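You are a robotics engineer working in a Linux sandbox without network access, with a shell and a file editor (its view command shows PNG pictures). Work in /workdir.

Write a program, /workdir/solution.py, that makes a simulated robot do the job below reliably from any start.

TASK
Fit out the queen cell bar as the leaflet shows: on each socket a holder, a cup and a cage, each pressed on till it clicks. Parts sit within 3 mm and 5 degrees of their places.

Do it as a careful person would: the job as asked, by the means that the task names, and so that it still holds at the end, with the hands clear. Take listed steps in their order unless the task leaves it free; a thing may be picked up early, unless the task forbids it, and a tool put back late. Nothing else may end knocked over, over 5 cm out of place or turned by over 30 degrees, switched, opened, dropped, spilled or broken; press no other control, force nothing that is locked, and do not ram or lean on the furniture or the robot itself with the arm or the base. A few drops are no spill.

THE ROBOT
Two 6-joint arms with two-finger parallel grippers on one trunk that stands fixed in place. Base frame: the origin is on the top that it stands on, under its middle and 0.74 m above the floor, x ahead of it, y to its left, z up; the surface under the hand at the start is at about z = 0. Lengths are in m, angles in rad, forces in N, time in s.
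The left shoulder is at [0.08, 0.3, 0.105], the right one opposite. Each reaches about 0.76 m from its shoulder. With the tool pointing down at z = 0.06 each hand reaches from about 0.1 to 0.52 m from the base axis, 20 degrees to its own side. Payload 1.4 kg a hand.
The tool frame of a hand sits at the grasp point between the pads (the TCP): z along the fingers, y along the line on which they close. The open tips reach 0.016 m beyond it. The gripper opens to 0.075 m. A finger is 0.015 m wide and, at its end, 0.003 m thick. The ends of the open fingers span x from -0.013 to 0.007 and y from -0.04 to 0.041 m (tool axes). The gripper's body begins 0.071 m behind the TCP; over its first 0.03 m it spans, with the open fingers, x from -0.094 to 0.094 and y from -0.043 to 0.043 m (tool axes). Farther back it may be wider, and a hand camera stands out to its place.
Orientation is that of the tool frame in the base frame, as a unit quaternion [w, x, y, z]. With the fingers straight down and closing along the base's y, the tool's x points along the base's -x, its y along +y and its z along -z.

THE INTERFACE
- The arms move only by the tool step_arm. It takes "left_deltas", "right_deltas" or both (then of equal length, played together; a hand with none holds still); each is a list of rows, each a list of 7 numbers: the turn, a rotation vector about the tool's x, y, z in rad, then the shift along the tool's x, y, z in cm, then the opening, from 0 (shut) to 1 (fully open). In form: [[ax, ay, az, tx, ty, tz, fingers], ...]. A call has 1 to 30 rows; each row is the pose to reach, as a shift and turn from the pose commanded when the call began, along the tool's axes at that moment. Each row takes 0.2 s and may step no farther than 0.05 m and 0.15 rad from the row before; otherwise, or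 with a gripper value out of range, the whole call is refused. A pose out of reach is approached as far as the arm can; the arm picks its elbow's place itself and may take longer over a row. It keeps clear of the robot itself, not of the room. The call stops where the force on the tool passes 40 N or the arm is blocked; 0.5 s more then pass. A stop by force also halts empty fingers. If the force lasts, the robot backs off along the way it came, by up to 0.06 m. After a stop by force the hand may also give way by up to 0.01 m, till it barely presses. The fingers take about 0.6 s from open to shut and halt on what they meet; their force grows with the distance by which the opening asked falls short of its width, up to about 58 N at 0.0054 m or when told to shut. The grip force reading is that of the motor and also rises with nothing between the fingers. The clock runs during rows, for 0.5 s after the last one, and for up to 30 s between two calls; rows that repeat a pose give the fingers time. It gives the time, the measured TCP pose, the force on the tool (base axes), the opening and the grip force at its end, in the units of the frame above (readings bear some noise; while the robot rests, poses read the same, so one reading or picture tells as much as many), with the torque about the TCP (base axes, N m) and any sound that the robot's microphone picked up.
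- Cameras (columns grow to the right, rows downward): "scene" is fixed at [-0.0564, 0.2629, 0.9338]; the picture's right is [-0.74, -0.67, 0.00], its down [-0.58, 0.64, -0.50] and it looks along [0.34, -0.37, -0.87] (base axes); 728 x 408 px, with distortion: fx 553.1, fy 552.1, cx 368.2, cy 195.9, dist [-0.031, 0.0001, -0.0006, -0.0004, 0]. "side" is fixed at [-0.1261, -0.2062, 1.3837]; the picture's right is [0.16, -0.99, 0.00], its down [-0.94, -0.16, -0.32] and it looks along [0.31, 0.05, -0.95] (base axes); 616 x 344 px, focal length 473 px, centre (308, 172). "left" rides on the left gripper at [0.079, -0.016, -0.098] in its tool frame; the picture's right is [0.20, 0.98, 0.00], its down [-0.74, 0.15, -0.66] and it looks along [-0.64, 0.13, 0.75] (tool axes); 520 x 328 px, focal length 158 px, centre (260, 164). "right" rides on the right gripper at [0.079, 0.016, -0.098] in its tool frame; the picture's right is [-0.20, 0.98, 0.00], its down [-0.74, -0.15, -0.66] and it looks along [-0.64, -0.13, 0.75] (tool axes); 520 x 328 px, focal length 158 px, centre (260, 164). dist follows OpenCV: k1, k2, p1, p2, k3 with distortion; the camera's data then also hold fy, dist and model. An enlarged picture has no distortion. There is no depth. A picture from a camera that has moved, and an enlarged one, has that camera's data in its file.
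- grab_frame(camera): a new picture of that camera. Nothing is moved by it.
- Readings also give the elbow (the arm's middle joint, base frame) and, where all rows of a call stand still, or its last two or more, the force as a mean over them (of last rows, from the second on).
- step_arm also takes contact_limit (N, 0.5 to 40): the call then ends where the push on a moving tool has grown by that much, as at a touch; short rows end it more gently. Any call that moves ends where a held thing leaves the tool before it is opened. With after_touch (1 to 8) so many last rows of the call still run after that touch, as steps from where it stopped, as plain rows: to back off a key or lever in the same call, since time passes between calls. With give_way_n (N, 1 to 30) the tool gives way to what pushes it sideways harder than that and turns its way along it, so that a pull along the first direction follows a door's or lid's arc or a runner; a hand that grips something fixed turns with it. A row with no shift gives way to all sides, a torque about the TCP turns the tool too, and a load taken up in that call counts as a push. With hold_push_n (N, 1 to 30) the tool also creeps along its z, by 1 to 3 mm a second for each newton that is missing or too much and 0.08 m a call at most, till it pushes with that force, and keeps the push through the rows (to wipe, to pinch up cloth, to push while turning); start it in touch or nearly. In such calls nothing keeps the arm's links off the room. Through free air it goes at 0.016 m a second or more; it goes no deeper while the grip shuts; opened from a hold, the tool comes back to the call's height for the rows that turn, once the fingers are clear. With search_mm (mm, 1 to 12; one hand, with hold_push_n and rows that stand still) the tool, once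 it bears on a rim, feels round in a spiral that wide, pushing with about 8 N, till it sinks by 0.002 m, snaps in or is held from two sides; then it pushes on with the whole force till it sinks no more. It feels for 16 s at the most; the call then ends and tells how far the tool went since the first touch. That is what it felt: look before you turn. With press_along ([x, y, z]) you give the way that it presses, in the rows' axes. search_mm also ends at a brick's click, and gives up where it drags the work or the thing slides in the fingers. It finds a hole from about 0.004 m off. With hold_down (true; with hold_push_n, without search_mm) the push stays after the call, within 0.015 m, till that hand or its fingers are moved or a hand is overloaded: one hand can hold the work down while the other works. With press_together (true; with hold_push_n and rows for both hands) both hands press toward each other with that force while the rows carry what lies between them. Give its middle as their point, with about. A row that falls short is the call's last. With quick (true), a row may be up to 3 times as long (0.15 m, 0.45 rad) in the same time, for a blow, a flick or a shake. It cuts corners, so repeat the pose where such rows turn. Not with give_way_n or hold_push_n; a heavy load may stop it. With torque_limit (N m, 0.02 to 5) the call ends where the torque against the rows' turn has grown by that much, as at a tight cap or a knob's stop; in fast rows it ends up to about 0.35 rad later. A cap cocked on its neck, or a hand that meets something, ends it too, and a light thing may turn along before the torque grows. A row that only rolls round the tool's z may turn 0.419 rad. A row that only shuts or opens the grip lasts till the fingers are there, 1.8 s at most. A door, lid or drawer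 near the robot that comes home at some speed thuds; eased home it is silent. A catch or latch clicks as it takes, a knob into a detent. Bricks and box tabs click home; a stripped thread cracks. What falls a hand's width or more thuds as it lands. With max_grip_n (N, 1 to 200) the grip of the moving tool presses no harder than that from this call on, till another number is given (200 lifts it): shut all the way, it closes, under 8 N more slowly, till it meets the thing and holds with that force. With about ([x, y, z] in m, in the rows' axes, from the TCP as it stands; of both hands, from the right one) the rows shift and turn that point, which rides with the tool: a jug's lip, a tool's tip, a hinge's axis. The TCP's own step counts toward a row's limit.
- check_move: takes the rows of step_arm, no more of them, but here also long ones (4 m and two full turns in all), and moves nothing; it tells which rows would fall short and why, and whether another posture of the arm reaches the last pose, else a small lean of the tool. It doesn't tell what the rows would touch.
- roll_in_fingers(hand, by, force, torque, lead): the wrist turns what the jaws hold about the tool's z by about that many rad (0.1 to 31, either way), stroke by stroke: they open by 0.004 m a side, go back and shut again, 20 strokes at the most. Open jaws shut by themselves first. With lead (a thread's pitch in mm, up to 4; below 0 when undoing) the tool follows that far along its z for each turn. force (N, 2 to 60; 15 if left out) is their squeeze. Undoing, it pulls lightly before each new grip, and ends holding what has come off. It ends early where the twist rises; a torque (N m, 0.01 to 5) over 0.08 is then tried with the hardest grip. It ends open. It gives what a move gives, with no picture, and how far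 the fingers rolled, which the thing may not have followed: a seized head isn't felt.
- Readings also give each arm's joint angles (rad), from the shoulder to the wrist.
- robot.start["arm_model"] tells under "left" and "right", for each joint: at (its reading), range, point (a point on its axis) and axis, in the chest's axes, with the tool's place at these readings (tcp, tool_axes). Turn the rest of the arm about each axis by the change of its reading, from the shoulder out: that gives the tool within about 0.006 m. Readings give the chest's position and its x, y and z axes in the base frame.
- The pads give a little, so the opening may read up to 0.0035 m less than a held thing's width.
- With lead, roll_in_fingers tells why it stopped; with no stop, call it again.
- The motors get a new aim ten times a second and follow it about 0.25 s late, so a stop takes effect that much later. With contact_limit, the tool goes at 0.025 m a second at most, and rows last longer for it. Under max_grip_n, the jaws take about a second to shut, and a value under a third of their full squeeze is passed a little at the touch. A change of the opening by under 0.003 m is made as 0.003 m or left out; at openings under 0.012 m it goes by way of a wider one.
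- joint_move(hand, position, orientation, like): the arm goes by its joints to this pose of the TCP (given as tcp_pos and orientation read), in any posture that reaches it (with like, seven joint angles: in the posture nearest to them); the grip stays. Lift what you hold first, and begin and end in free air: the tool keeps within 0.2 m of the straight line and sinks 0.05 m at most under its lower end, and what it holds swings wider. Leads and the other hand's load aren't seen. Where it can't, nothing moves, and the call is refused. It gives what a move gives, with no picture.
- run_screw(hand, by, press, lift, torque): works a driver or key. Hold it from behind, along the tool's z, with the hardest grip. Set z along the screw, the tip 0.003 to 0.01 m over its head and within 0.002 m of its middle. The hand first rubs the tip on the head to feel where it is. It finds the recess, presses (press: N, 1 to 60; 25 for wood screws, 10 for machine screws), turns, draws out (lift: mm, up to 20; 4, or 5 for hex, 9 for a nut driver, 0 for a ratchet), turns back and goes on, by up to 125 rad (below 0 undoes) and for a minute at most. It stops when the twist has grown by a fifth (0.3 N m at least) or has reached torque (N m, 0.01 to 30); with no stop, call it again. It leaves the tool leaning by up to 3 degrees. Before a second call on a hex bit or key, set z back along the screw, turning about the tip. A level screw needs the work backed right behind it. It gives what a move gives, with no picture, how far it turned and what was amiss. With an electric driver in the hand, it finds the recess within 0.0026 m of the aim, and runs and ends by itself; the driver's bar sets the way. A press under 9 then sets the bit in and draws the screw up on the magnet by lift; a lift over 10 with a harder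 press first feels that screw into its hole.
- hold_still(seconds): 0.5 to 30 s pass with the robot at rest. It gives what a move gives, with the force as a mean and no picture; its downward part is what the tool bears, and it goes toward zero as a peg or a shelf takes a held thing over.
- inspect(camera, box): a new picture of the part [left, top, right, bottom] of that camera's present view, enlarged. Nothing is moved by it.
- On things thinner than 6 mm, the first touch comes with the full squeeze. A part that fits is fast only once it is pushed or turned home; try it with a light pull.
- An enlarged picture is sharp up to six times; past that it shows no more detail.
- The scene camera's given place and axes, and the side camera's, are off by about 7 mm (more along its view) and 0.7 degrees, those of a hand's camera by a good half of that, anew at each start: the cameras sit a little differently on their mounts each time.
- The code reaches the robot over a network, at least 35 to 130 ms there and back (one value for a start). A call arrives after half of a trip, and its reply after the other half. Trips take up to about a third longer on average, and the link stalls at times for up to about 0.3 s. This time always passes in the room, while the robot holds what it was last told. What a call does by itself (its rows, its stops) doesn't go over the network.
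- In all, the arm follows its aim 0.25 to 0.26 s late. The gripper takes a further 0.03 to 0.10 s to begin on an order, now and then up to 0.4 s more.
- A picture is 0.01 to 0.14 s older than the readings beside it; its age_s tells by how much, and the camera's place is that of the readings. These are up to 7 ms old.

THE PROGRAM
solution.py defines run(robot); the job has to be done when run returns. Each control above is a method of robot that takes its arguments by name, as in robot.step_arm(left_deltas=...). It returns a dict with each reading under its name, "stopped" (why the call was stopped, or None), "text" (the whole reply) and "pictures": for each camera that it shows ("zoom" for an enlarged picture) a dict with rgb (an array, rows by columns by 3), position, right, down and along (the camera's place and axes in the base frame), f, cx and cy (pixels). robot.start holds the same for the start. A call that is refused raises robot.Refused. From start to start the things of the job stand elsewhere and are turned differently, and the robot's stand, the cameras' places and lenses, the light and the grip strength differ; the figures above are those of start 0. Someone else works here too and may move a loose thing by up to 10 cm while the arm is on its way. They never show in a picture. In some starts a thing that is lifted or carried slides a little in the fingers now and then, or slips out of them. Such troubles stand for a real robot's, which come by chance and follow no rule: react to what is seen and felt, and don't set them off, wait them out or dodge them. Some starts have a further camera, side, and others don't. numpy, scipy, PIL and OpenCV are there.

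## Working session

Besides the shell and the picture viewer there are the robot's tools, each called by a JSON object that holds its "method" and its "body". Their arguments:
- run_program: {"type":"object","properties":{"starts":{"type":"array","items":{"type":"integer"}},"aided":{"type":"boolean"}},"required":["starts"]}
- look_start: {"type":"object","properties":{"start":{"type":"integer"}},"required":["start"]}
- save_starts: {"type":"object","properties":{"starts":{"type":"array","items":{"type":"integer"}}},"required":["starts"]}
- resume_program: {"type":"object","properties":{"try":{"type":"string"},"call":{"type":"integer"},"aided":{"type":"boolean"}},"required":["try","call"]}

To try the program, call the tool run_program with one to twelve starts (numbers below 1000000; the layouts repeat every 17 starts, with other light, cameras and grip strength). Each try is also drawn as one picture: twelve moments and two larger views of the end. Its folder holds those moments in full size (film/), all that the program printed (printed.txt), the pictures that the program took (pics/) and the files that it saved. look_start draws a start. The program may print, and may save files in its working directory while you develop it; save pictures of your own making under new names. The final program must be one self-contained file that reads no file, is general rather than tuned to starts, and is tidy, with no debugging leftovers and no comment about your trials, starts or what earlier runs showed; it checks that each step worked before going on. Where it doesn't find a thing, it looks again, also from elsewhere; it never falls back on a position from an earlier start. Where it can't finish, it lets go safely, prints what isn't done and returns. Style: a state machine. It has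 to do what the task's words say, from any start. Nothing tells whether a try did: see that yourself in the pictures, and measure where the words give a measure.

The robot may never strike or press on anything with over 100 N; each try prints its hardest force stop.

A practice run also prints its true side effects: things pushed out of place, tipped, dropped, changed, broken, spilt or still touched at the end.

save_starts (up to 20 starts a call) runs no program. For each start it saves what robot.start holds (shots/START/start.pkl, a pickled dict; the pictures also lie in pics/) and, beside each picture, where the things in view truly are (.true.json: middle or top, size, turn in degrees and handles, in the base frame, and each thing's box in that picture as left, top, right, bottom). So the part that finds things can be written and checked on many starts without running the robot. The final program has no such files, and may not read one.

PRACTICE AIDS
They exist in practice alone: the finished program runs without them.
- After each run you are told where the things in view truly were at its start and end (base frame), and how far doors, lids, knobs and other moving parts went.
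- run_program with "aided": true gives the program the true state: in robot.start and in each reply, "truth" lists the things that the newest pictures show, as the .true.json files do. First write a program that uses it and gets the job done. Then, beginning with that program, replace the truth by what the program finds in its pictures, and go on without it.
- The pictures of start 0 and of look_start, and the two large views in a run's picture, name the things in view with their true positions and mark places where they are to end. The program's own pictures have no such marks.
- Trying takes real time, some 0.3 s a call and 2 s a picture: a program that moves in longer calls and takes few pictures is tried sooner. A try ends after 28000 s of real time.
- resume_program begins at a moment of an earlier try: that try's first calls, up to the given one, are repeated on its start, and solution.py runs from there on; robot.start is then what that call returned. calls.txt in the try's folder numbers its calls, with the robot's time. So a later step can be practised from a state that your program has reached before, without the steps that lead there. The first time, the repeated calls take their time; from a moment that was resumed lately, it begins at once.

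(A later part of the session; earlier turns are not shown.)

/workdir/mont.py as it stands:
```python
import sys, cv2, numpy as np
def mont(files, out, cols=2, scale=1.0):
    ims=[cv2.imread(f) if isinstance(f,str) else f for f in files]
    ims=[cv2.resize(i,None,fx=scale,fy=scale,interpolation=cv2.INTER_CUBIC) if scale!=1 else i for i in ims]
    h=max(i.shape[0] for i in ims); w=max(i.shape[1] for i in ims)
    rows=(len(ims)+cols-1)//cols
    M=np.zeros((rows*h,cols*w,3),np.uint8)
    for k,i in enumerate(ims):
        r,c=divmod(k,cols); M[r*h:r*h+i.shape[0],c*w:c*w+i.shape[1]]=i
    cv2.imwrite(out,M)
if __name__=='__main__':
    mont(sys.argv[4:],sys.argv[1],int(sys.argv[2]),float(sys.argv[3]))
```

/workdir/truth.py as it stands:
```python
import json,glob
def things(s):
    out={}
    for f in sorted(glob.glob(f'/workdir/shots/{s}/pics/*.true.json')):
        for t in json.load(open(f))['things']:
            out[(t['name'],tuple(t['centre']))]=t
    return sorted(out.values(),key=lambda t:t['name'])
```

View /workdir/v/a.png

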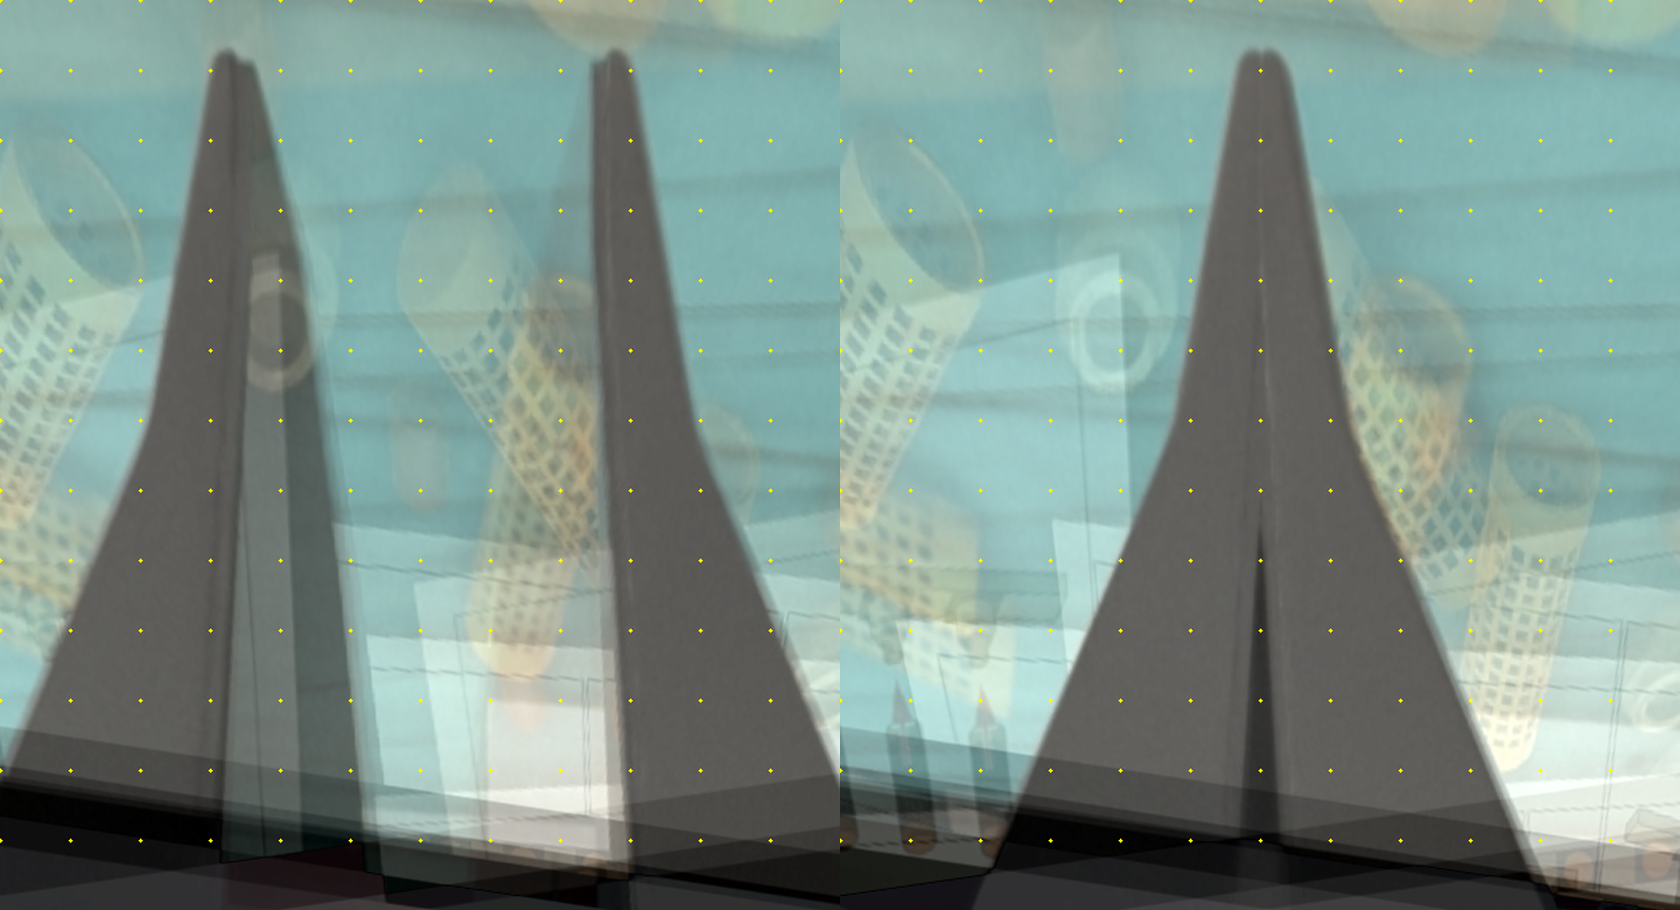

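```bash
cd /workdir; mkdir -p src; cat > src/a_geometry.py <<'E'
import cv2
import numpy as np
from scipy import ndimage
from scipy.spatial.transform import Rotation

UP = np.array([0.0, 0.0, 1.0])
TOOL_DOWN = np.diag([-1.0, 1.0, -1.0])


# ---------------------------------------------------------------- geometry

def unit(v):
    v = np.asarray(v, float)
    return v / (np.linalg.norm(v, axis=-1, keepdims=True) + 1e-12)


def skew(v):
    return np.array([[0, -v[2], v[1]], [v[2], 0, -v[0]], [-v[1], v[0], 0]], float)


def rot(v):
    """Rotation matrix of a rotation vector."""
    return cv2.Rodrigues(np.asarray(v, float))[0]


def rotvec(R):
    return Rotation.from_matrix(R).as_rotvec()


def heading(angle):
    return np.array([np.cos(angle), np.sin(angle), 0.0])


def angle_between(a, b):
    return float(np.arccos(np.clip(np.dot(unit(a), unit(b)), -1, 1)))


def turn_onto(a, b):
    """The shortest rotation that takes direction a to direction b."""
    return rot(unit(np.cross(a, b)) * angle_between(a, b))


def frame_of(axis):
    """Axes (columns) with z along axis, and x as nearly upward as it can be."""
    x = UP if abs(axis[2]) < 0.95 else np.array([1.0, 0.0, 0.0])
    x = unit(x - axis * (x @ axis))
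    return np.column_stack([x, np.cross(axis, x), axis])


class Chain:
    """One arm's kinematics, and the model of where it truly is at given readings."""

    JOINTS = [0, 1, 3, 4, 5, 6]
    GIVE = np.radians([0.0, 0.06, 0.1, 0.35, 0.45, 0.0])     # rad per N m of gravity load
    PLAY = np.radians([0.09, 0.04, 0.04, 0.08, 0.08, 0.06])  # half the backlash
    # Errors: joint offsets, shift of the base, turn of the camera about the fingertips, give.
    SPREAD = np.r_[0.015, 0.03, 0.04, 0.04, 0.04, 0.04, [0.012] * 3, [0.007] * 3,
                   1e-6, 0.0007, 0.001, 0.003, 0.003, 1e-6]

    def __init__(self, model, chest, picture):
        self.at = np.array(model["at"])[self.JOINTS]
        self.low, self.high = np.array(model["range"])[self.JOINTS].T
        self.points = np.array(model["point"])[self.JOINTS] + chest
        self.axes = unit(np.array(model["axis"])[self.JOINTS])
        self.tcp = np.array(model["tcp"]) + chest
        self.tool = Rotation.from_matrix(np.array(model["tool_axes"]).T).as_matrix()
        self.base = self.points[0] * [1, 1, 0]
        self.errors = np.zeros(len(self.SPREAD))
        place, axes = camera_of(picture)
        self.given_mount = (self.tool.T @ (place - self.tcp), self.tool.T @ axes)
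        self.mount_shift = np.zeros(3)

    def frames(self, q):
        """TCP, tool axes, and the place and axis of each joint."""
        R, t = np.eye(3), np.zeros(3)
        places, axes = np.empty((6, 3)), np.empty((6, 3))
        for i in range(6):
            places[i], axes[i] = R @ self.points[i] + t, R @ self.axes[i]
            R = R @ rot(self.axes[i] * (q[i] - self.at[i]))
            t = places[i] - R @ self.points[i]
        return R @ self.tcp + t, R @ self.tool, places, axes

    def jacobian(self, q, point=None):
        p, _, places, axes = self.frames(q)
        point = p if point is None else point - self.errors[6:9]
        return np.vstack([np.cross(axes, point - places).T, axes.T])

    def solve(self, p, R, q):
        """Joint angles near q that give this pose, or None."""
        q, weight = np.array(q, float), np.array([1, 1, 1, 0.2, 0.2, 0.2])
        last = np.inf
        for step in range(40):
            p1, R1, places, axes = self.frames(q)
            miss = np.r_[p - p1, cv2.Rodrigues(R @ R1.T)[0].ravel()] * weight
            size = np.linalg.norm(miss)
            if size < 1e-5:
                return q
            if step > 6 and size > 0.97 * last:
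                return None
            last = size
            J = np.vstack([np.cross(axes, p1 - places).T, axes.T]) * weight[:, None]
            d = np.linalg.solve(J.T @ J + 1e-5 * np.eye(6), J.T @ miss)
            q = np.clip(q + d * min(1.0, 0.6 / np.abs(d).max()), self.low, self.high)
        return None

    def gravity_load(self, q):
        _, R, P, axes = self.frames(q)
        masses = [(1, 1.4, (P[1] + P[2]) / 2), (2, 1.0, (P[2] + P[3]) / 2),
                  (3, 0.8, P[4]), (5, 0.7, P[5] + 0.04 * R[:, 2])]
        load = np.zeros(6)
        for last, mass, centre in masses:
            arm = centre - P[:last + 1]
            load[:last + 1] -= 9.8 * mass * (axes[:last + 1, 0] * arm[:, 1] - axes[:last + 1, 1] * arm[:, 0])
        return load

    def bias(self, q, lag=0.0):
        """True joint angles less the readings; lag is the way each joint last moved."""
        return self.errors[:6] + (self.GIVE + self.errors[12:]) * self.gravity_load(q) - self.PLAY * lag

    def pose(self, q, lag=0.0):
        p, R, _, _ = self.frames(q + self.bias(q, lag))
        return p + self.errors[6:9], R

    def readings_for(self, p, R, near):
        """The readings at which the tool truly has this pose, or None."""
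        true = self.solve(p - self.errors[6:9], R, near + self.errors[:6])
        return None if true is None else true - self.bias(true - self.errors[:6])

    def mount(self):
        """The camera's place and axes in the tool frame."""
        turn = rot(self.errors[9:12])
        return TIP + turn @ (self.given_mount[0] + self.mount_shift - TIP), turn @ self.given_mount[1]

    def readings_of(self, picture, near):
        """The joint readings behind a picture's camera data, which has more digits."""
        place, axes = camera_of(picture)
        R = axes @ self.given_mount[1].T
        q = self.solve(place - R @ self.given_mount[0], R, near)
        return near if q is None or np.abs(q - near).max() > 0.02 else q


def camera_of(picture):
    axes = np.column_stack([picture["right"], picture["down"], picture["along"]])
    return np.array(picture["position"], float), Rotation.from_matrix(axes).as_matrix()


# The gripper, in the tool frame. The pads meet in the plane y = 0.
TIP = np.array([0.007, 0.0, 0.016])
FINGER_PROFILE = np.array([[0.007, 0.0165], [-0.005, 0.0165], [-0.046, -0.026],
                           [-0.07, -0.053], [-0.097, -0.064], [0.007, -0.064]])


def finger_thickness(z):
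    return np.interp(z, [-0.064, -0.036, -0.011, 0.015], [0.024, 0.0176, 0.0063, 0.002])


def in_fingers(points, gap, margin):
    """Which points (tool frame) lie in the fingers or in the body behind them."""
    x, y, z = points[..., 0], np.abs(points[..., 1]), points[..., 2]
    back = np.interp(z, FINGER_PROFILE[4:0:-1, 1], FINGER_PROFILE[4:0:-1, 0])
    finger = ((z < 0.0165 + margin) & (x > back - 1.4 * margin) & (y > gap / 2 - margin)
              & (y < gap / 2 + finger_thickness(z) + margin))
    return (x < 0.007 + margin) & (z > -0.2) & (finger | ((z < -0.06) & (y < 0.05)))
E
cat > src/b_vision.py <<'E'


# ---------------------------------------------------------------- pictures

class View:
    """A white-balanced picture of a hand camera, with the state of the arm that took it."""

    def __init__(self, picture, white, chain, q, lag, gap):
        self.rgb = cv2.GaussianBlur(picture["rgb"].astype(np.float32), (0, 0), 0.8) / white
        self.f, self.centre = float(picture["f"]), np.array([picture["cx"], picture["cy"]]) - 0.5
        self.size = np.array(self.rgb.shape[1::-1])
        self.chain, self.q, self.lag, self.gap = chain, q, lag, gap
        self.layers = {}
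        self.update()

    def update(self):
        self.tcp, self.tool = self.chain.pose(self.q, self.lag)
        place, axes = self.chain.mount()
        self.place, self.axes = self.tcp + self.tool @ place, self.tool @ axes

    def project(self, points):
        local = (points - self.place) @ self.axes
        depth = np.maximum(local[..., 2], 1e-4)
        return local[..., :2] / depth[..., None] * self.f + self.centre, depth

    def rays(self, uv):
        xy = (np.asarray(uv, float) - self.centre) / self.f
        return np.concatenate([xy, np.ones_like(xy[..., :1])], -1) @ self.axes.T

    def on_plane(self, uv, z):
        ray = self.rays(uv)
        return self.place + ray * ((z - self.place[2]) / np.minimum(ray[..., 2:], -1e-6))

    def inside(self, uv, margin=2):
        return np.all((uv > margin) & (uv < self.size - 1 - margin), axis=-1)

    def hidden_by_hand(self, points, margin=0.0007):
        """Which points the gripper covers, or has just beside them in the picture."""
        eye, local = self.tool.T @ (self.place - self.tcp), (points - self.tcp) @ self.tool
        rays = unit(local - eye)
        reach = np.arange(0.06, 0.17, 0.0012)
        return in_fingers(eye + rays[:, None] * reach[None, :, None], self.gap, margin).any(1)

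    def layer(self, name):
        if name not in self.layers:
            self.layers[name] = LAYERS[name](self.rgb).astype(np.float32)
        return self.layers[name]

    def sample(self, image, uv, outside=0):
        uv = uv.astype(np.float32)
        flat = uv.reshape(len(uv), -1, 2)
        values = cv2.remap(image, flat[..., 0], flat[..., 1], cv2.INTER_LINEAR, borderValue=outside)
        return values.reshape(uv.shape[:-1] + image.shape[2:])


def chroma(rgb):
    """Log red/green and log blue/green: what colour is left once the light is taken out."""
    logs = np.log(rgb + 1.0)
    return logs[..., 0] - logs[..., 1], logs[..., 2] - logs[..., 1]


def ramp(value, zero, one):
    return np.clip((value - zero) / (one - zero), 0, 1)


def is_table(rgb):
    return ramp(chroma(rgb)[0], -0.05, -0.11)


def is_cup(rgb):
    u, v = chroma(rgb)
    return ramp(u, 0.19, 0.29) * ramp(u + 0.9 * v, 0.07, 0.13)


def is_cage(rgb):
    u, v = chroma(rgb)
    return ramp(v, -0.28, -0.38) * ramp(u, -0.06, -0.02)


def is_cream(rgb):
    u, v = chroma(rgb)
    return (ramp(u, -0.07, -0.02) * ramp(u, 0.17, 0.12) * ramp(v, -0.38, -0.3)
            * np.maximum(ramp(v, -0.03, -0.07) * ramp(rgb[..., 1], 95, 125), ramp(rgb[..., 1], 225, 245)))


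def is_wood(rgb):
    u, v = chroma(rgb)
    return ramp(u, 0.08, 0.14) * ramp(v, -0.36, -0.3) * ramp(rgb[..., 1], 200, 170) * (1 - is_cup(rgb))


def not_grey(rgb):
    u, v = chroma(rgb)
    return 80 * ramp(np.hypot(u, v), 0.03, 0.2) + 0.7 * np.clip(rgb[..., 1], 60, 190)


LAYERS = {
    "table": is_table, "cup": is_cup, "cage": is_cage, "holder": is_cream, "wood": is_wood,
    "red": lambda rgb: 1.5 * (rgb[..., 0] - rgb[..., 1]),
    "orange": lambda rgb: rgb[..., 0] - rgb[..., 2],
    "bright": lambda rgb: 0.6 * rgb[..., 0] + 0.4 * rgb[..., 1],
    "dark grey": lambda rgb: -not_grey(rgb),
}


# ---------------------------------------------------------------- shapes

class Round:
    """A part that is round about its axis, which points upward when the part is fitted."""

    def __init__(self, name, layer, profile, bore, seat):
        self.name, self.layer, self.seat = name, layer, seat
        self.profile = np.array(profile) / 1000      # (height over the middle, radius)
        self.bore = bore / 1000
        self.length, self.radius = np.ptp(self.profile[:, 0]), self.profile[:, 1].max()

    def covers(self, local, eye, shrink=0.0):
        """Which points (own frame) lie behind the part as seen from eye."""
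        towards = unit(eye - local)
        steps = np.linspace(0.0004, 1.0, 48) ** 1.5 * np.hypot(self.length, 2 * self.radius) + 0.0003
        along = local[:, None] + towards[:, None] * steps[None, :, None]
        radius = np.interp(along[..., 2], self.profile[:, 0], self.profile[:, 1], left=-1, right=-1)
        return (np.hypot(along[..., 0], along[..., 1]) < radius - shrink).any(1)

    def edges(self, eye):
        """Points on the outline seen from eye (own frame), and the way out of the part at each."""
        angles = np.arange(0, 2 * np.pi, np.pi / 24)
        ring = np.column_stack([np.cos(angles), np.sin(angles), 0 * angles])
        points, normals = [], []
        for height, radius in self.profile:
            rim = ring * radius + UP * height
            across = unit(np.cross(np.cross(UP, ring), rim - eye))
            for sign in (1, -1):
                inner, outer = rim - sign * across * 0.0004, rim + sign * across * 0.00015
                keep = self.in_outline(inner, eye) & ~self.in_outline(outer, eye)
                points.append(rim[keep])
                normals.append(sign * across[keep])
        bearing, distance = np.arctan2(eye[1], eye[0]), np.hypot(eye[0], eye[1])
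        for (h0, r0), (h1, r1) in zip(self.profile, self.profile[1:]):
            if abs(r0 - r1) < 1e-5 and distance > r0:
                for sign in (1, -1):
                    out = heading(bearing + sign * np.arccos(r0 / distance))
                    side = out * r0 + UP * np.arange(h0 + 0.001, h1 - 0.0005, 0.0012)[:, None]
                    side = side[~self.in_outline(side + out * 0.0003, eye)]
                    points.append(side)
                    normals.append(np.tile(out, (len(side), 1)))
        if self.layer == "bright" and eye[2] > self.length:
            height, radius = self.profile[-1]
            near = ring[(ring @ unit(eye * [1, 1, 0]) > -0.2)]
            points += [ring * self.bore + UP * height, near * radius + UP * height]
            normals += [-ring, near]
        return np.vstack(points), np.vstack(normals)

    def in_outline(self, local, eye):
        """Which lines of sight through these points (own frame) meet the part."""
        ray = local - eye
        flat = np.maximum((ray[:, :2] ** 2).sum(1), 1e-12)
        slope = np.where(np.abs(ray[:, 2]) < 1e-9, 1e-9, ray[:, 2])
        nearest = -(ray[:, :2] @ eye[:2]) / flat
        hit = np.zeros(len(local), bool)
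        for (h0, r0), (h1, r1) in zip(self.profile, self.profile[1:]):
            ends = (h0 - eye[2]) / slope, (h1 - eye[2]) / slope
            for t in (np.clip(nearest, np.minimum(*ends), np.maximum(*ends)), *ends):
                p = eye + ray * t[:, None]
                hit |= np.hypot(p[:, 0], p[:, 1]) < np.interp(p[:, 2], [h0, h1], [r0, r1])
        return hit


HOLDER = Round("holder", "bright", [(-8, 12), (2.5, 12), (2.501, 9.5), (8, 9.5)], 6.2, 0.035)
CUP = Round("cup", "red", [(-7, 5), (-6, 6), (7, 6)], 5.0, 0.045)
CAGE = Round("cage", "orange", [(-33, 11.5), (31.5, 11.5), (33, 10)], 9.7, 0.070)


class Bar:
    """The pale wood that shows between the dark socket plates; x runs along the bar."""

    name, layer = "bar", "bright"
    PITCH, HALF_LENGTH, HALF_WIDTH, PLATE = 0.056, 0.168, 0.012, 0.012
    TOP, PLATE_HEIGHT = 0.024, 0.003
    SOCKETS = (np.arange(5) - 2) * PITCH

    def edges(self, eye):
        starts = np.r_[-self.HALF_LENGTH, self.SOCKETS + self.PLATE]
        ends = np.r_[self.SOCKETS - self.PLATE, self.HALF_LENGTH]
        across = np.linspace(-0.01, 0.01, 12)
        rows = []
        for start, end in zip(starts, ends):
            for x, sign in ((start, -1), (end, 1)):
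                plate = abs(x) < self.HALF_LENGTH - 0.001
                if plate:
                    z = self.PLATE_HEIGHT if (eye[0] - x) * sign > 0 else 0.0
                    rows += [(x, y, z, sign, 0, 0) for y in across]
            for sign in (-1, 1):
                if eye[1] * sign < self.HALF_WIDTH:
                    rows += [(x, sign * self.HALF_WIDTH, 0, 0, sign, 0)
                             for x in np.arange(start + 0.004, end - 0.003, 0.002)]
        rows = np.array(rows, float)
        return rows[:, :3], rows[:, 3:]


class Fingers:
    """The outer outline of the fingers at one opening (tool frame)."""

    name, layer = "fingers", "dark grey"

    def __init__(self, gap):
        self.gap = gap

    def edges(self, eye):
        rows = []
        for sign in (-1, 1):
            rows += [(0.007, sign * (self.gap / 2 + finger_thickness(z)), z, 0, sign, 0.17 if z > -0.011 else 0.45)
                     for z in np.arange(0.014, -0.03, -0.0015)]
            rows += [(0.007, sign * (self.gap / 2 + y), 0.0165, 0, 0, 1) for y in np.linspace(0.0003, 0.0011, 6)]
        rows = np.array(rows, float)
        return rows[:, :3], unit(rows[:, 3:])


BAR = Bar()


# ---------------------------------------------------------------- fitting a shape to its edges

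def visible_edges(view, shape, centre, axes, blockers=()):
    """The shape's edge points in the room and in the picture, with their outward normals there."""
    local, normals = shape.edges(axes.T @ (view.place - centre))
    points = centre + local @ axes.T
    uv, depth = view.project(points)
    keep = view.inside(uv) & (depth > 0.02)
    points, normals, uv = points[keep], normals[keep] @ axes.T, uv[keep]
    if not isinstance(shape, Fingers) and len(points):
        keep = ~view.hidden_by_hand(points)
        for kind, place, axis in blockers:
            frame = frame_of(axis)
            eye = frame.T @ (view.place - place)
            for shift in (0.0, 0.001):
                keep &= ~kind.in_outline((points + normals * shift - place) @ frame, eye)
        points, normals, uv = points[keep], normals[keep], uv[keep]
    if isinstance(shape, Round):
        normals = np.where(np.abs(normals @ axes[:, 2:]) < 1e-9, normals, normals)
    tangents = np.cross(normals, edge_binormal(shape, normals, points, view, axes))
    along = unit(view.project(points + tangents * 1e-4)[0] - uv)
    outward = along[:, ::-1] * [1, -1]
    outward *= np.sign(((view.project(points + normals * 1e-4)[0] - uv) * outward).sum(1))[:, None]
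    return points, uv, outward
E
echo
```

```text
(no output)
```

```bash
cd /workdir; python3 - <<'E'
s=open('src/b_vision.py').read()
s=s[:s.index('# ---------------------------------------------------------------- shapes')]
s+='''# ---------------------------------------------------------------- shapes
# A shape's edges(eye) gives, in its own frame, points on the edges that are seen from eye,
# the direction of the edge at each, and the way across it in which the shape's layer falls.

class Round:
    """A part that is round about its axis, which points upward when the part is fitted."""

    def __init__(self, name, layer, profile, bore=0.0, seat=0.0):
        self.name, self.layer = name, layer
        self.profile = np.array(profile) / 1000      # (height over the middle, radius)
        self.bore, self.seat = bore / 1000, seat / 1000
        self.length, self.radius = np.ptp(self.profile[:, 0]), self.profile[:, 1].max()

    def in_outline(self, local, eye):
        """Which lines of sight through these points (own frame) meet the part."""
        ray = local - eye
        flat = np.maximum((ray[:, :2] ** 2).sum(1), 1e-12)
        rise = np.where(np.abs(ray[:, 2]) < 1e-9, 1e-9, ray[:, 2])
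        nearest = -(ray[:, :2] @ eye[:2]) / flat
        hit = np.zeros(len(local), bool)
        for (h0, r0), (h1, r1) in zip(self.profile, self.profile[1:]):
            ends = (h0 - eye[2]) / rise, (h1 - eye[2]) / rise
            for t in (np.clip(nearest, np.minimum(*ends), np.maximum(*ends)), *ends):
                p = eye + ray * t[:, None]
                hit |= np.hypot(p[:, 0], p[:, 1]) < np.interp(p[:, 2], [h0, h1], [r0, r1])
        return hit

    def edges(self, eye):
        ring = heading(np.arange(0, 2 * np.pi, np.pi / 28))
        around = np.cross(UP, ring)
        rows = []
        for height, radius in self.profile:
            rim = ring * radius + UP * height
            across = unit(np.cross(around, rim - eye))
            rows += [np.hstack([rim, around, across]), np.hstack([rim, around, -across])]
        bearing, distance = np.arctan2(eye[1], eye[0]), np.hypot(eye[0], eye[1])
        for (h0, r0), (h1, r1) in zip(self.profile, self.profile[1:]):
            if r0 == r1 and distance > r0:
                heights = np.linspace(h0 + 0.0008, h1 - 0.0008, int(np.sqrt((h1 - h0) * 12000)))
                for sign in (1, -1):
                    out = heading(bearing + sign * np.arccos(r0 / distance))
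                    rows.append([np.r_[out * r0 + UP * h, UP, out] for h in heights])
        rows = np.vstack(rows)
        rows = rows[~self.in_outline(rows[:, :3] + rows[:, 6:] * 0.00008, eye)
                    & self.in_outline(rows[:, :3] - rows[:, 6:] * 0.0003, eye)]
        if self is HOLDER and eye[2] > 0.5 * distance:
            height, radius = self.profile[-1]
            outer = np.hstack([ring * radius + UP * height, around, ring])
            rows = np.vstack([rows, np.hstack([ring * self.bore + UP * height, around, -ring]),
                              outer[self.in_outline(outer[:, :3] + ring * 0.0006, eye)]])
        return rows


HOLDER = Round("holder", "bright", [(-8, 12), (2.5, 12), (2.501, 9.5), (8, 9.5)], 6.2, 35.0)
CUP = Round("cup", "red", [(-7, 5), (-6, 6), (7, 6)], 5.0, 45.0)
CAGE = Round("cage", "orange", [(-33, 11.5), (31.5, 11.5), (33, 10)], 9.7, 70.0)
STUD = Round("stud", "bright", [(-3.5, 8), (3.5, 8)], seat=30.5)
KINDS = (HOLDER, CUP, CAGE)


class Bar:
    """The pale wood that shows between the dark socket plates; x runs along the bar."""

    name, layer = "bar", "bright"
    PITCH, HALF_LENGTH, HALF_WIDTH, PLATE = 0.056, 0.168, 0.012, 0.012
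    TOP, PLATE_HEIGHT = 0.024, 0.003
    SOCKETS = (np.arange(5) - 2) * PITCH

    def edges(self, eye):
        rows = []
        for socket in self.SOCKETS:
            for sign in (-1, 1):
                x = socket + sign * self.PLATE
                z = self.PLATE_HEIGHT if (x - eye[0]) * sign > 0 else 0.0
                rows += [(x, y, z, 0, 1, 0, -sign, 0, 0) for y in np.linspace(-0.009, 0.009, 12)]
        for gap in (np.arange(6) - 2.5) * self.PITCH:
            for sign in (-1, 1):
                rows += [(gap + x, sign * self.HALF_WIDTH, 0, 1, 0, 0, 0, sign, 0)
                         for x in np.linspace(-0.011, 0.011, 12)]
        return np.array(rows, float)


class Fingers:
    """The outer outline of the fingers at one opening (tool frame)."""

    name, layer = "fingers", "dark grey"

    def __init__(self, gap):
        self.gap = gap

    def edges(self, eye):
        rows = []
        for sign in (-1, 1):
            for z in np.arange(0.014, -0.028, -0.0015):
                flare = 0.17 if z > -0.011 else 0.45
                rows.append((0.007, sign * (self.gap / 2 + finger_thickness(z)), z, 0, sign * flare, -1, 0, sign, 0))
            rows += [(0.007, sign * (self.gap / 2 + y), 0.0165, 0, 1, 0, 0, 0, 1)
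                     for y in np.linspace(0.0003, 0.0011, 8)]
        return np.array(rows, float)


BAR = Bar()


# ---------------------------------------------------------------- fitting a shape to its edges

def visible_edges(view, shape, centre, axes, blockers=()):
    """Edge points that show in a view: in the room, in the picture, and their normals there."""
    rows = shape.edges(axes.T @ (view.place - centre))
    points, along, across = centre + rows[:, :3] @ axes.T, rows[:, 3:6] @ axes.T, rows[:, 6:] @ axes.T
    uv, depth = view.project(points)
    keep = view.inside(uv) & (depth > 0.02)
    if keep.any() and not isinstance(shape, Fingers):
        keep[keep] = ~view.hidden_by_hand(points[keep])
    for kind, place, axis in blockers:
        frame = frame_of(axis)
        for shift in (-0.0008, 0.0008):
            keep &= ~kind.in_outline((points + across * shift - place) @ frame, (view.place - place) @ frame)
    points, along, across, uv = points[keep], along[keep], across[keep], uv[keep]
    normals = unit(view.project(points + along * 1e-4)[0] - uv)[:, ::-1] * [1, -1]
    normals *= np.sign(((view.project(points + across * 1e-4)[0] - uv) * normals).sum(1))[:, None]
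    return points, uv, normals


def edge_image(view, shape, scale):
    """The layer that a shape's edges show in; a cage's mesh is filled in."""
    if shape is not CAGE:
        return view.layer(shape.layer)
    size = 2 * int(0.0019 * scale + 0.5) + 1
    key = ("filled", size)
    if key not in view.layers:
        disc = cv2.getStructuringElement(cv2.MORPH_ELLIPSE, (size, size))
        view.layers[key] = cv2.morphologyEx(view.layer(shape.layer), cv2.MORPH_CLOSE, disc)
    return view.layers[key]


def best_match(view, shape, poses, reach, blockers=(), slide=None):
    """Slide each pose over the picture by up to reach (m); give the best (score, centre, axes).

    The poses slide in the plane with the normal slide, or else across the line of sight.
    """
    middle, depth = view.project(poses[0][0])
    scale = view.f / depth
    step = max(1, int(max(0.0004, reach / 30) * scale + 0.5))
    image = cv2.GaussianBlur(edge_image(view, shape, scale), (0, 0), step)
    gain = 2.5 * np.hypot(step, 1.3) / 8 / 25
    count = int(reach * scale / step) + 1
    pad = count * step + 1
    slopes = [np.pad(cv2.Sobel(image, cv2.CV_32F, *order) * gain, pad) for order in ((1, 0), (0, 1))]
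    shifts = np.mgrid[-count:count + 1, -count:count + 1].reshape(2, -1).T * step
    best = (-1.0, *poses[0])
    for centre, axes in poses:
        _, uv, normals = visible_edges(view, shape, centre, axes, blockers)
        if len(uv) < 12:
            continue
        at = np.rint(uv).astype(int)[:, None] + shifts + pad
        fall = -sum(slope[at[..., 1], at[..., 0]] * normals[:, i, None] for i, slope in enumerate(slopes))
        scores = np.tanh(fall).sum(0) / (len(uv) + 8) - 0.04 * (shifts ** 2).sum(1) / pad ** 2
        k = scores.argmax()
        if scores[k] > best[0]:
            ray = view.rays(view.project(centre)[0] + shifts[k])
            normal = centre - view.place if slide is None else slide
            best = (scores[k], view.place + ray * ((centre - view.place) @ normal) / (ray @ normal), axes)
    return best


def edge_offsets(view, image, uv, normals, reach):
    """How far along each normal the image falls most steeply, and by how much it falls there."""
    steps = np.arange(-np.ceil(reach) - 4, np.ceil(reach) + 4.1, 0.5)
    lines = uv[:, None] + normals[:, None] * steps[None, :, None]
    sideways = normals[:, None, ::-1] * [1, -1]
    profiles = sum(view.sample(image, np.clip(lines + sideways * k, 0, view.size - 1)) for k in (-1, 0, 1)) / 3
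    fall = -ndimage.gaussian_filter1d(profiles, 1.6, axis=1, order=1, mode="nearest") * 8
    peaks = (fall[:, 1:-1] >= fall[:, :-2]) & (fall[:, 1:-1] > fall[:, 2:]) & (np.abs(steps[1:-1]) <= reach)
    merit = np.where(peaks, np.sqrt(np.maximum(fall[:, 1:-1], 0)) * np.exp(-(steps[1:-1] / reach) ** 2), 0)
    k, i = merit.argmax(1) + 1, np.arange(len(uv))
    a, b, c = fall[i, k - 1], fall[i, k], fall[i, k + 1]
    fraction = np.clip(0.5 * (a - c) / np.minimum(a - 2 * b + c, -1e-6), -1, 1)
    return steps[k] + 0.5 * fraction, np.where(merit.max(1) > 0, b, 0)


def belief(shift, turn, frame=np.eye(3)):
    """Information matrix of a pose from its spreads along and about a frame's axes."""
    info = np.zeros((6, 6))
    info[:3, :3] = frame @ np.diag(np.broadcast_to(shift, 3) ** -2.0) @ frame.T
    info[3:, 3:] = frame @ np.diag(np.broadcast_to(turn, 3) ** -2.0) @ frame.T
    return info


class Fit:
    """A pose refined on the edges in one or more views.

    support is the share of the visible edge points that lie on an edge in the picture.
    """

    def __init__(self, views, shape, centre, axes, info, blockers=(), expected=None, reach=0.0015):
        expected = centre if expected is None else expected
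        self.shape, self.centre, self.axes = shape, centre, axes
        self.support, self.count, self.info = 0.0, 0, info
        for span in (reach, 0.7 * reach, 0.0008, 0.0006, 0.0005):
            terms = [term for term in (self.measure(view, span, blockers) for view in views) if term]
            if not terms:
                self.support = 0.0
                return
            J, miss, weight, tolerance = (np.concatenate(column) for column in zip(*terms))
            moved = np.r_[self.centre - expected, rotvec(self.axes @ axes.T)]
            step = np.zeros(6)
            for loose in (3.0, 1.5, 1.0, 1.0):
                w = weight / (1 + ((miss - J @ step) / (loose * tolerance)) ** 2) ** 2
                self.info = info + (J.T * w) @ J
                step = np.linalg.solve(self.info, (J.T * w) @ miss - info @ moved)
            self.centre, self.axes = self.centre + step[:3], rot(step[3:]) @ self.axes
        self.count = len(miss)
        self.support = float(np.mean((weight > 0) & (np.abs(miss - J @ step) < tolerance)))

    @property
    def axis(self):
        return self.axes[:, 2]

    def measure(self, view, span, blockers):
        points, uv, normals = visible_edges(view, self.shape, self.centre, self.axes, blockers)
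        if len(points) < 10:
            return None
        depth = view.project(points)[1]
        scale = view.f / np.median(depth)
        image = edge_image(view, self.shape, scale)
        miss, fall = edge_offsets(view, image, uv, normals, max(2.0, span * scale))
        slant = (normals * (uv - view.centre)).sum(1) / view.f
        by_shift = np.column_stack([normals, -slant]) @ view.axes.T * (view.f / depth)[:, None]
        J = np.hstack([by_shift, np.cross(points - self.centre, by_shift)])
        noise = np.hypot(0.4, 0.00008 * scale)
        weight = (fall > 7) * ramp(fall, 0, 25) * min(1.0, 30 / len(points)) / noise ** 2
        return J, miss, weight, np.full(len(miss), 2.2 * noise)
'''
open('src/b_vision.py','w').write(s)
g=open('src/a_geometry.py').read()
g=g.replace("return np.array([np.cos(angle), np.sin(angle), 0.0])","return np.stack([np.cos(angle), np.sin(angle), 0.0 * angle], -1)")
open('src/a_geometry.py','w').write(g)
E
cat > src/c_calib.py <<'E'


# ---------------------------------------------------------------- calibration

def white_of(pictures):
    """Channel gains that make the grey gripper body, low in these whole pictures, neutral."""
    patches = []
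    for picture in pictures:
        h, w = picture["rgb"].shape[:2]
        patches.append(picture["rgb"][int(0.8 * h):int(0.95 * h), int(0.42 * w):int(0.58 * w)].reshape(-1, 3))
    patch = np.concatenate(patches).astype(float)
    grey = patch[patch.mean(1) < np.percentile(patch.mean(1), 85)].mean(0)
    return (grey / grey.mean()).astype(np.float32)


def find_mount(chain, views):
    """Correct the camera's place on the hand from the fingers, seen at several openings."""
    for reach in (0.014, 0.002, 0.0):
        for view in views:
            view.update()
        shifts, infos = [], []
        for view in views:
            shape, start = Fingers(view.gap), view.tcp
            if reach:
                sight = unit(view.tcp - view.place)
                poses = [(start + sight * d * reach, view.tool) for d in (0, -0.9, -0.6, -0.3, 0.3, 0.6, 0.9)]
                start = best_match(view, shape, poses, reach)[1]
            fit = Fit([view], shape, start, view.tool, belief(0.005, 1e-5))
            shifts.append(view.tool.T @ (fit.centre - view.tcp))
            infos.append(view.tool.T @ fit.info[:3, :3] @ view.tool * (fit.support ** 4 + 1e-6))
        chain.mount_shift -= np.linalg.solve(sum(infos), sum(i @ s for i, s in zip(infos, shifts)))
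    for view in views:
        view.update()
    return min(Fit([v], Fingers(v.gap), v.tcp, v.tool, belief(0.0002, 1e-5)).support for v in views)


class Plan:
    """A map of the table top seen from above."""

    CELL, CORNER, SHAPE = 0.002, np.array([-0.06, -0.8]), (400, 800)

    @classmethod
    def points(cls, z):
        grid = np.moveaxis(np.mgrid[:cls.SHAPE[0], :cls.SHAPE[1]], 0, -1) * cls.CELL + cls.CORNER
        return np.concatenate([grid, np.full(cls.SHAPE + (1,), z)], -1)

    @classmethod
    def cell(cls, points):
        index = np.rint((points[..., :2] - cls.CORNER) / cls.CELL).astype(int)
        return np.clip(index[..., 0], 0, cls.SHAPE[0] - 1), np.clip(index[..., 1], 0, cls.SHAPE[1] - 1)

    @classmethod
    def place(cls, cell, z):
        return np.r_[np.array(cell) * cls.CELL + cls.CORNER, z]

    @classmethod
    def disc(cls, radius):
        n = int(radius / cls.CELL + 0.5)
        return cv2.getStructuringElement(cv2.MORPH_ELLIPSE, (2 * n + 1, 2 * n + 1))


def open_pixels(view):
    """1 where the gripper leaves the picture free."""
    if "open" not in view.layers:
        uv = np.moveaxis(np.mgrid[0:view.size[1]:10, 0:view.size[0]:10][::-1], 0, -1)
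        covered = view.hidden_by_hand(view.place + view.rays(uv).reshape(-1, 3), 0.003).reshape(uv.shape[:2])
        covered |= (uv[..., 1] - view.centre[1]) / view.f > 0.62
        free = cv2.erode(1 - covered.astype(np.float32), np.ones((2, 2)))
        view.layers["open"] = cv2.resize(free, tuple(view.size))
    return view.layers["open"]


def from_above(view, names, z):
    """Layers of a view laid on the plane at height z, and how well the view shows each cell."""
    points = Plan.points(z)
    uv, depth = view.project(points)
    uv = np.clip(uv, -10, 5000)
    sight = points - view.place
    steepness = -sight[..., 2] / np.linalg.norm(sight, axis=-1)
    quality = view.sample(open_pixels(view), uv) * (depth > 0.02) * ramp(steepness, 0.35, 0.9) ** 2
    return [view.sample(view.layer(name), uv) for name in names], quality.astype(np.float32)


def landmarks_in(view):
    """Holders, cups and the bar's pale patches as single blobs: (name, pixel)."""
    found, free = [], open_pixels(view)
    ground = cv2.blur(np.maximum(view.layer("table"), view.layer("wood")), (3, 3))
    for name, sizes in (("holder", (0.018, 0.040)), ("cup", (0.009, 0.019))):
        mask = cv2.morphologyEx((view.layer(name) > 0.4).astype(np.uint8), cv2.MORPH_CLOSE, np.ones((3, 3)))
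        for contour in cv2.findContours(mask, cv2.RETR_EXTERNAL, cv2.CHAIN_APPROX_NONE)[0]:
            hull = cv2.convexHull(contour)
            moments = cv2.moments(hull)
            if moments["m00"] < 20:
                continue
            uv = np.array([moments["m10"], moments["m01"]]) / moments["m00"]
            ray = view.rays(uv)
            depth = view.project(view.on_plane(uv, 0.01))[1]
            size = 2 * np.sqrt(moments["m00"] / np.pi / np.linalg.norm(ray)) * depth / view.f
            outline = uv + (contour[:, 0] - uv) * 1.5
            if (unit(ray)[2] > -0.5 or not sizes[0] < size < sizes[1] or not view.inside(outline, 0).all()
                    or view.sample(free, outline).min() < 0.5 or view.sample(ground, outline).mean() < 0.45):
                continue
            on_table = view.sample(view.layer("table"), outline).mean()
            if on_table > 0.5:
                found.append((name, uv))
            elif name == "holder" and on_table < 0.25 and cv2.contourArea(contour) > 0.8 * moments["m00"]:
                found.append(("patch", uv))
    return found


class Adjustment:
    """Joint estimate of both arms' errors and of the landmarks that their cameras saw."""

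    def __init__(self, chains):
        self.chains = chains
        self.marks = []      # dicts: name, place, height and its spread
        self.sightings = []  # (view, mark, offset from the mark, place in the camera's frame, spreads)

    def add_mark(self, name, place, spread):
        self.marks.append({"name": name, "place": np.array(place), "height": place[2], "spread": spread})
        return len(self.marks) - 1

    def add_sighting(self, view, mark, point, across, depth, offset=np.zeros(3)):
        self.sightings.append((view, mark, offset, (point - view.place) @ view.axes, across, depth))

    def solve(self, rounds=4):
        n = len(Chain.SPREAD)
        size = n * len(self.chains) + 3 * len(self.marks)
        first = n * len(self.chains)
        views = {id(s[0]): s[0] for s in self.sightings}
        for _ in range(rounds):
            H, g = np.zeros((size, size)), np.zeros(size)
            for k, chain in enumerate(self.chains):
                block = slice(k * n, (k + 1) * n)
                H[block, block] += np.diag(Chain.SPREAD ** -2)
                g[block] -= chain.errors * Chain.SPREAD ** -2
            for k, mark in enumerate(self.marks):
                i = first + 3 * k
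                H[i:i + 3, i:i + 3] += np.diag([1.0, 1.0, mark["spread"] ** -2])
                g[i + 2] += (mark["height"] - mark["place"][2]) * mark["spread"] ** -2
            loads = {key: view.chain.gravity_load(view.q) for key, view in views.items()}
            self.misses = []
            for view, k, offset, local, across, depth in self.sightings:
                seen = view.place + view.axes @ local
                distance = np.linalg.norm(local)
                whiten = (frame_of(unit(seen - view.place)) / (np.array([across, across, depth]) * distance)).T
                by_joint = view.chain.jacobian(view.q + view.chain.errors[:6], seen)[:3]
                by_mount = -skew(seen - view.tcp - view.tool @ TIP) @ view.tool
                J = whiten @ np.hstack([by_joint, np.eye(3), by_mount, by_joint * loads[id(view)], -np.eye(3)])
                miss = whiten @ (self.marks[k]["place"] + offset - seen)
                weight = 1 / (1 + miss @ miss / 6)
                start = self.chains.index(view.chain) * n
                index = np.r_[start:start + n, first + 3 * k:first + 3 * k + 3]
                H[np.ix_(index, index)] += weight * J.T @ J
                g[index] += weight * J.T @ miss
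                self.misses.append(miss)
            step = np.linalg.solve(H, g)
            for k, chain in enumerate(self.chains):
                chain.errors += step[k * n:(k + 1) * n]
            for k, mark in enumerate(self.marks):
                mark["place"] += step[first + 3 * k:first + 3 * k + 3]
            for view in views.values():
                view.update()


def rough_calibration(chains, views):
    """Match blobs from view to view, and let each new view improve the arms' errors."""
    heights = {"holder": 0.009, "cup": 0.006, "patch": Bar.TOP}
    blobs = [landmarks_in(view) for view in views]
    for gate, across in ((0.014, 0.012), (0.008, 0.006)):
        adjustment = Adjustment(chains)
        for view, found in zip(views, blobs):
            view.update()
            points = [(name, view.on_plane(uv, heights[name])) for name, uv in found]
            gaps = [[(mark["place"] - point, k) for k, mark in enumerate(adjustment.marks) if mark["name"] == name]
                    for name, point in points]
            shifts = [np.zeros(3)] + [d for row in gaps for d, _ in row if np.linalg.norm(d) < 3.5 * gate]

            def agreement(shift):
                near = [min(np.linalg.norm(d - shift) for d, _ in row) for row in gaps if row]
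                return np.exp(-(np.array(near) / gate) ** 2).sum() - (np.linalg.norm(shift) / (4 * gate)) ** 2

            shift = max(shifts, key=agreement)
            for (name, point), row in zip(points, gaps):
                distance, k = min([(np.linalg.norm(d - shift), k) for d, k in row], default=(1.0, None))
                if distance > 1.3 * gate:
                    k = adjustment.add_mark(name, (point + shift) * [1, 1, 0] + UP * heights[name], 0.001)
                adjustment.add_sighting(view, k, point, across, 1.0)
            adjustment.solve(3)
    for view in views:
        view.update()
    return adjustment
E
cat > build.py <<'E'
import glob,sys
def source(extra=''):
    return ''.join(open(f).read() for f in sorted(glob.glob('/workdir/src/*.py')))+extra
if __name__=='__main__':
    open('/workdir/solution.py','w').write(source(''.join(open(f).read() for f in sys.argv[1:])))
E
cat > dev/common.py <<'E'
import sys,pickle,time,glob,json; sys.path.insert(0,'/workdir')
from mont import mont
from truth import things
for _f in sorted(glob.glob('/workdir/src/*.py')): exec(compile(open(_f).read(),_f,'exec'))
np.set_printoptions(precision=2,suppress=True,linewidth=200)
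def load_survey(s):
    d=pickle.load(open(f'/workdir/runs/007_start{s}/log.pkl','rb'));st=pickle.load(open(f'/workdir/shots/{s}/start.pkl','rb'))
    chains={h:Chain(d['model'][h],np.array(d['chest']),st['pictures'][h]) for h in('right','left')}
    views=[];gv={}
    for h,ch in chains.items():
        white=white_of([st['pictures'][h]]+[L['pic'] for L in d['log'] if L['hand']==h])
        for L in d['log']:
            if L['hand']!=h: continue
            q=np.array(L['r'][h+'_joint angles'])[Chain.JOINTS]
            views.append(View(L['pic'],white,ch,ch.readings_of(L['pic'],q),np.clip((L['q']-q)/[.003,.008,.01,.008,.008,.008],-1,1),0.))
        gv[h]=[View(p,white,ch,ch.readings_of(p,np.array(r[h+'_joint angles'])[Chain.JOINTS]),0.,r[h+'_finger_gap']) for r,p in d['grip'][h]]
    return chains,views,gv
def draw(view,items,scale=1,crop=None):
    im=np.clip(view.rgb,0,255).astype(np.uint8)[:,:,::-1]
    im=cv2.resize(im,None,fx=scale,fy=scale,interpolation=cv2.INTER_CUBIC);U=[]
    for it in items:
        _,uv,n=visible_edges(view,*it);U.append(uv)
        for u in uv: cv2.circle(im,tuple(int(round(x)) for x in (u+.5)*scale-.5),0 if scale<2 else 1,(255,0,255),-1)
    if crop:
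        c=((view.project(items[0][1])[0]+.5)*scale).astype(int);im=np.pad(im,((crop,crop),(crop,crop),(0,0)));c=np.clip(c,0,np.array(im.shape[1::-1])-2*crop)
        im=im[c[1]:c[1]+2*crop,c[0]:c[0]+2*crop]
    return np.ascontiguousarray(im)
E
cat > dev/t1.py <<'E'
from common import *
for s in (0,1,3,4,7,11,14,15):
    chains,views,gv=load_survey(s);t=time.time()
    for h,ch in chains.items(): print(s,h,'%.2f'%find_mount(ch,gv[h]),ch.mount_shift*1e3,end=' ')
    t1=time.time();adj=rough_calibration(list(chains.values()),views)
    T=things(s);e=[]
    for k,m in enumerate(adj.marks):
        X=np.array([t['centre'] for t in T if t['name'].endswith(m['name'])]);n=sum(x[1]==k for x in adj.sightings)
        if len(X): d=X-m['place'];d=d[np.linalg.norm(d,axis=1).argmin()];e.append('%s%d(%.0f,%.0f)'%(m['name'][0],n,d[0]*1e3,d[1]*1e3))
    print('t %.1f %.1f'%(t1-t,time.time()-t1),len(adj.sightings),'rms',np.median(np.abs(adj.misses),0),'patches',sum(m['name']=='patch' for m in adj.marks),'\n  ',' '.join(e))
E
cd dev; python3 t1.py
```

```text
0 right 0.46 [-6.06 -4.16  6.7 ] 0 left 0.44 [-2.67  2.4   4.85] t 0.6 2.2 60 rms [0.24 0.27 0.01] patches 2 
   h2(-7,-94) h6(14,0) h1(101,339) h2(91,35) h6(14,-0) h1(233,392) c4(13,-1) c3(13,-1) h1(19,272) h3(16,-2) h6(14,-1) h6(14,-2) c4(13,-3) c6(12,-1) h1(106,47) h1(109,-50) h1(15,-64) h1(6,-55) c2(12,-0)
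1 right 0.44 [0.24 2.22 7.52] 1 left 0.47 [ 3.23 -6.36 -0.44] t 0.4 2.6 67 rms [0.2  0.21 0.01] patches 0 
   h2(-128,253) h3(-7,-1) h1(17,249) h7(-9,-1) h1(-5,62) h6(-7,-2) h2(85,218) c4(-9,-1) c6(-11,-2) c2(-9,-7) c4(-11,-2) h2(-132,267) h1(4,71) h7(-8,-2) h6(-8,-0) h1(14,87) h2(-6,-6) c4(-8,-2) c2(-9,-1) c2(-5,-4) h2(-15,-109)
3 right 0.65 [-0.1   0.62  3.22] 3 left 0.40 [-0.43 -0.37  4.46] t 0.4 1.9 56 rms [0.17 0.17 0.01] patches 1 
   h3(1,2) h4(1,-1) h6(-1,-2) c6(2,-2) c4(-2,-1) c4(-1,-1) c4(-1,1) h4(-1,-0) h4(-2,-2) c5(-1,1) h1(-75,115) h1(161,419) h1(178,333) h4(1,-1) c3(-2,0) h1(-0,-2)
4 right 0.49 [-3.33 -2.46  7.05] 4 left 0.65 [-5.22 -0.49  2.44] t 0.4 1.8 59 rms [0.29 0.31 0.01] patches 1 
   h5(17,4) c5(17,4) c5(16,3) c6(16,2) h1(-13,337) h2(-45,483) h1(-60,349) h6(19,6) c5(15,5) c7(15,5) h4(15,4) h7(15,4) h4(19,6)
7 right 0.42 [-4.03 -3.75  8.7 ] 7 left 0.51 [-1.94  3.25  2.03] t 0.4 1.5 50 rms [0.1  0.12 0.02] patches 4 
   h1(-1,190) c1(3,10) c1(3,12) h1(8,394) h1(-58,462) h2(207,212) h1(185,414) h1(222,389) h1(52,240) h2(-6,8) h6(-5,6) h6(-5,6) c1(-6,5) c4(-7,6) c4(-6,7) h2(-4,8) h2(-5,8) c2(-6,6) c1(-6,2) h1(-53,516) h1(201,426) h1(192,430) h1(192,240) h1(51,304)
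11 right 0.51 [ 1.2   1.76 -1.88] 11 left 0.46 [-3.23  1.97  2.05] t 0.4 2.0 67 rms [0.25 0.39 0.01] patches 1 
   h2(-113,176) h4(3,-1) h2(87,53) h6(1,-3) h1(133,154) h1(5,94) h9(-0,-5) c6(-2,-4) c5(122,44) h2(-102,177) c2(-1,-3) c5(-1,-4) h6(-1,-3) h8(-1,-2) h3(4,-12) c2(3,-9) h1(-34,-125) c1(-5,-7)
14 right 0.49 [-2.19 -1.73  5.86] 14 left 0.49 [ 2.41 -2.67  1.67] t 0.4 2.0 64 rms [0.28 0.4  0.01] patches 2 
   h4(-121,217) h2(-34,197) h2(-0,103) c4(1,-6) c4(1,-5) c5(0,-4) h2(2,-4) h6(3,-3) h3(2,-4) h1(-83,65) h3(0,-5) h1(-94,142) h3(2,-3) h4(1,-3) h5(2,-3) c4(3,-5) c1(-1,1) c4(2,-4) h1(-116,232) c1(-1,-0) c1(-0,-0) h1(-57,-28)
15 right 0.65 [-1.89 -2.4   5.27] 15 left 0.75 [ 2.43  1.91 -3.91] t 0.4 1.9 66 rms [0.22 0.17 0.01] patches 6 
   h4(4,9) h1(-186,146) h1(-144,61) h1(-68,-46) h6(1,6) c4(2,7) c5(0,4) c2(2,5) c2(-1,7) h2(-1,7) c4(-2,6) h1(71,83) h2(5,1) h5(-0,7) h3(-61,6) h4(-0,6) c2(2,6) c3(1,6) h1(74,62) h3(2,4)
```

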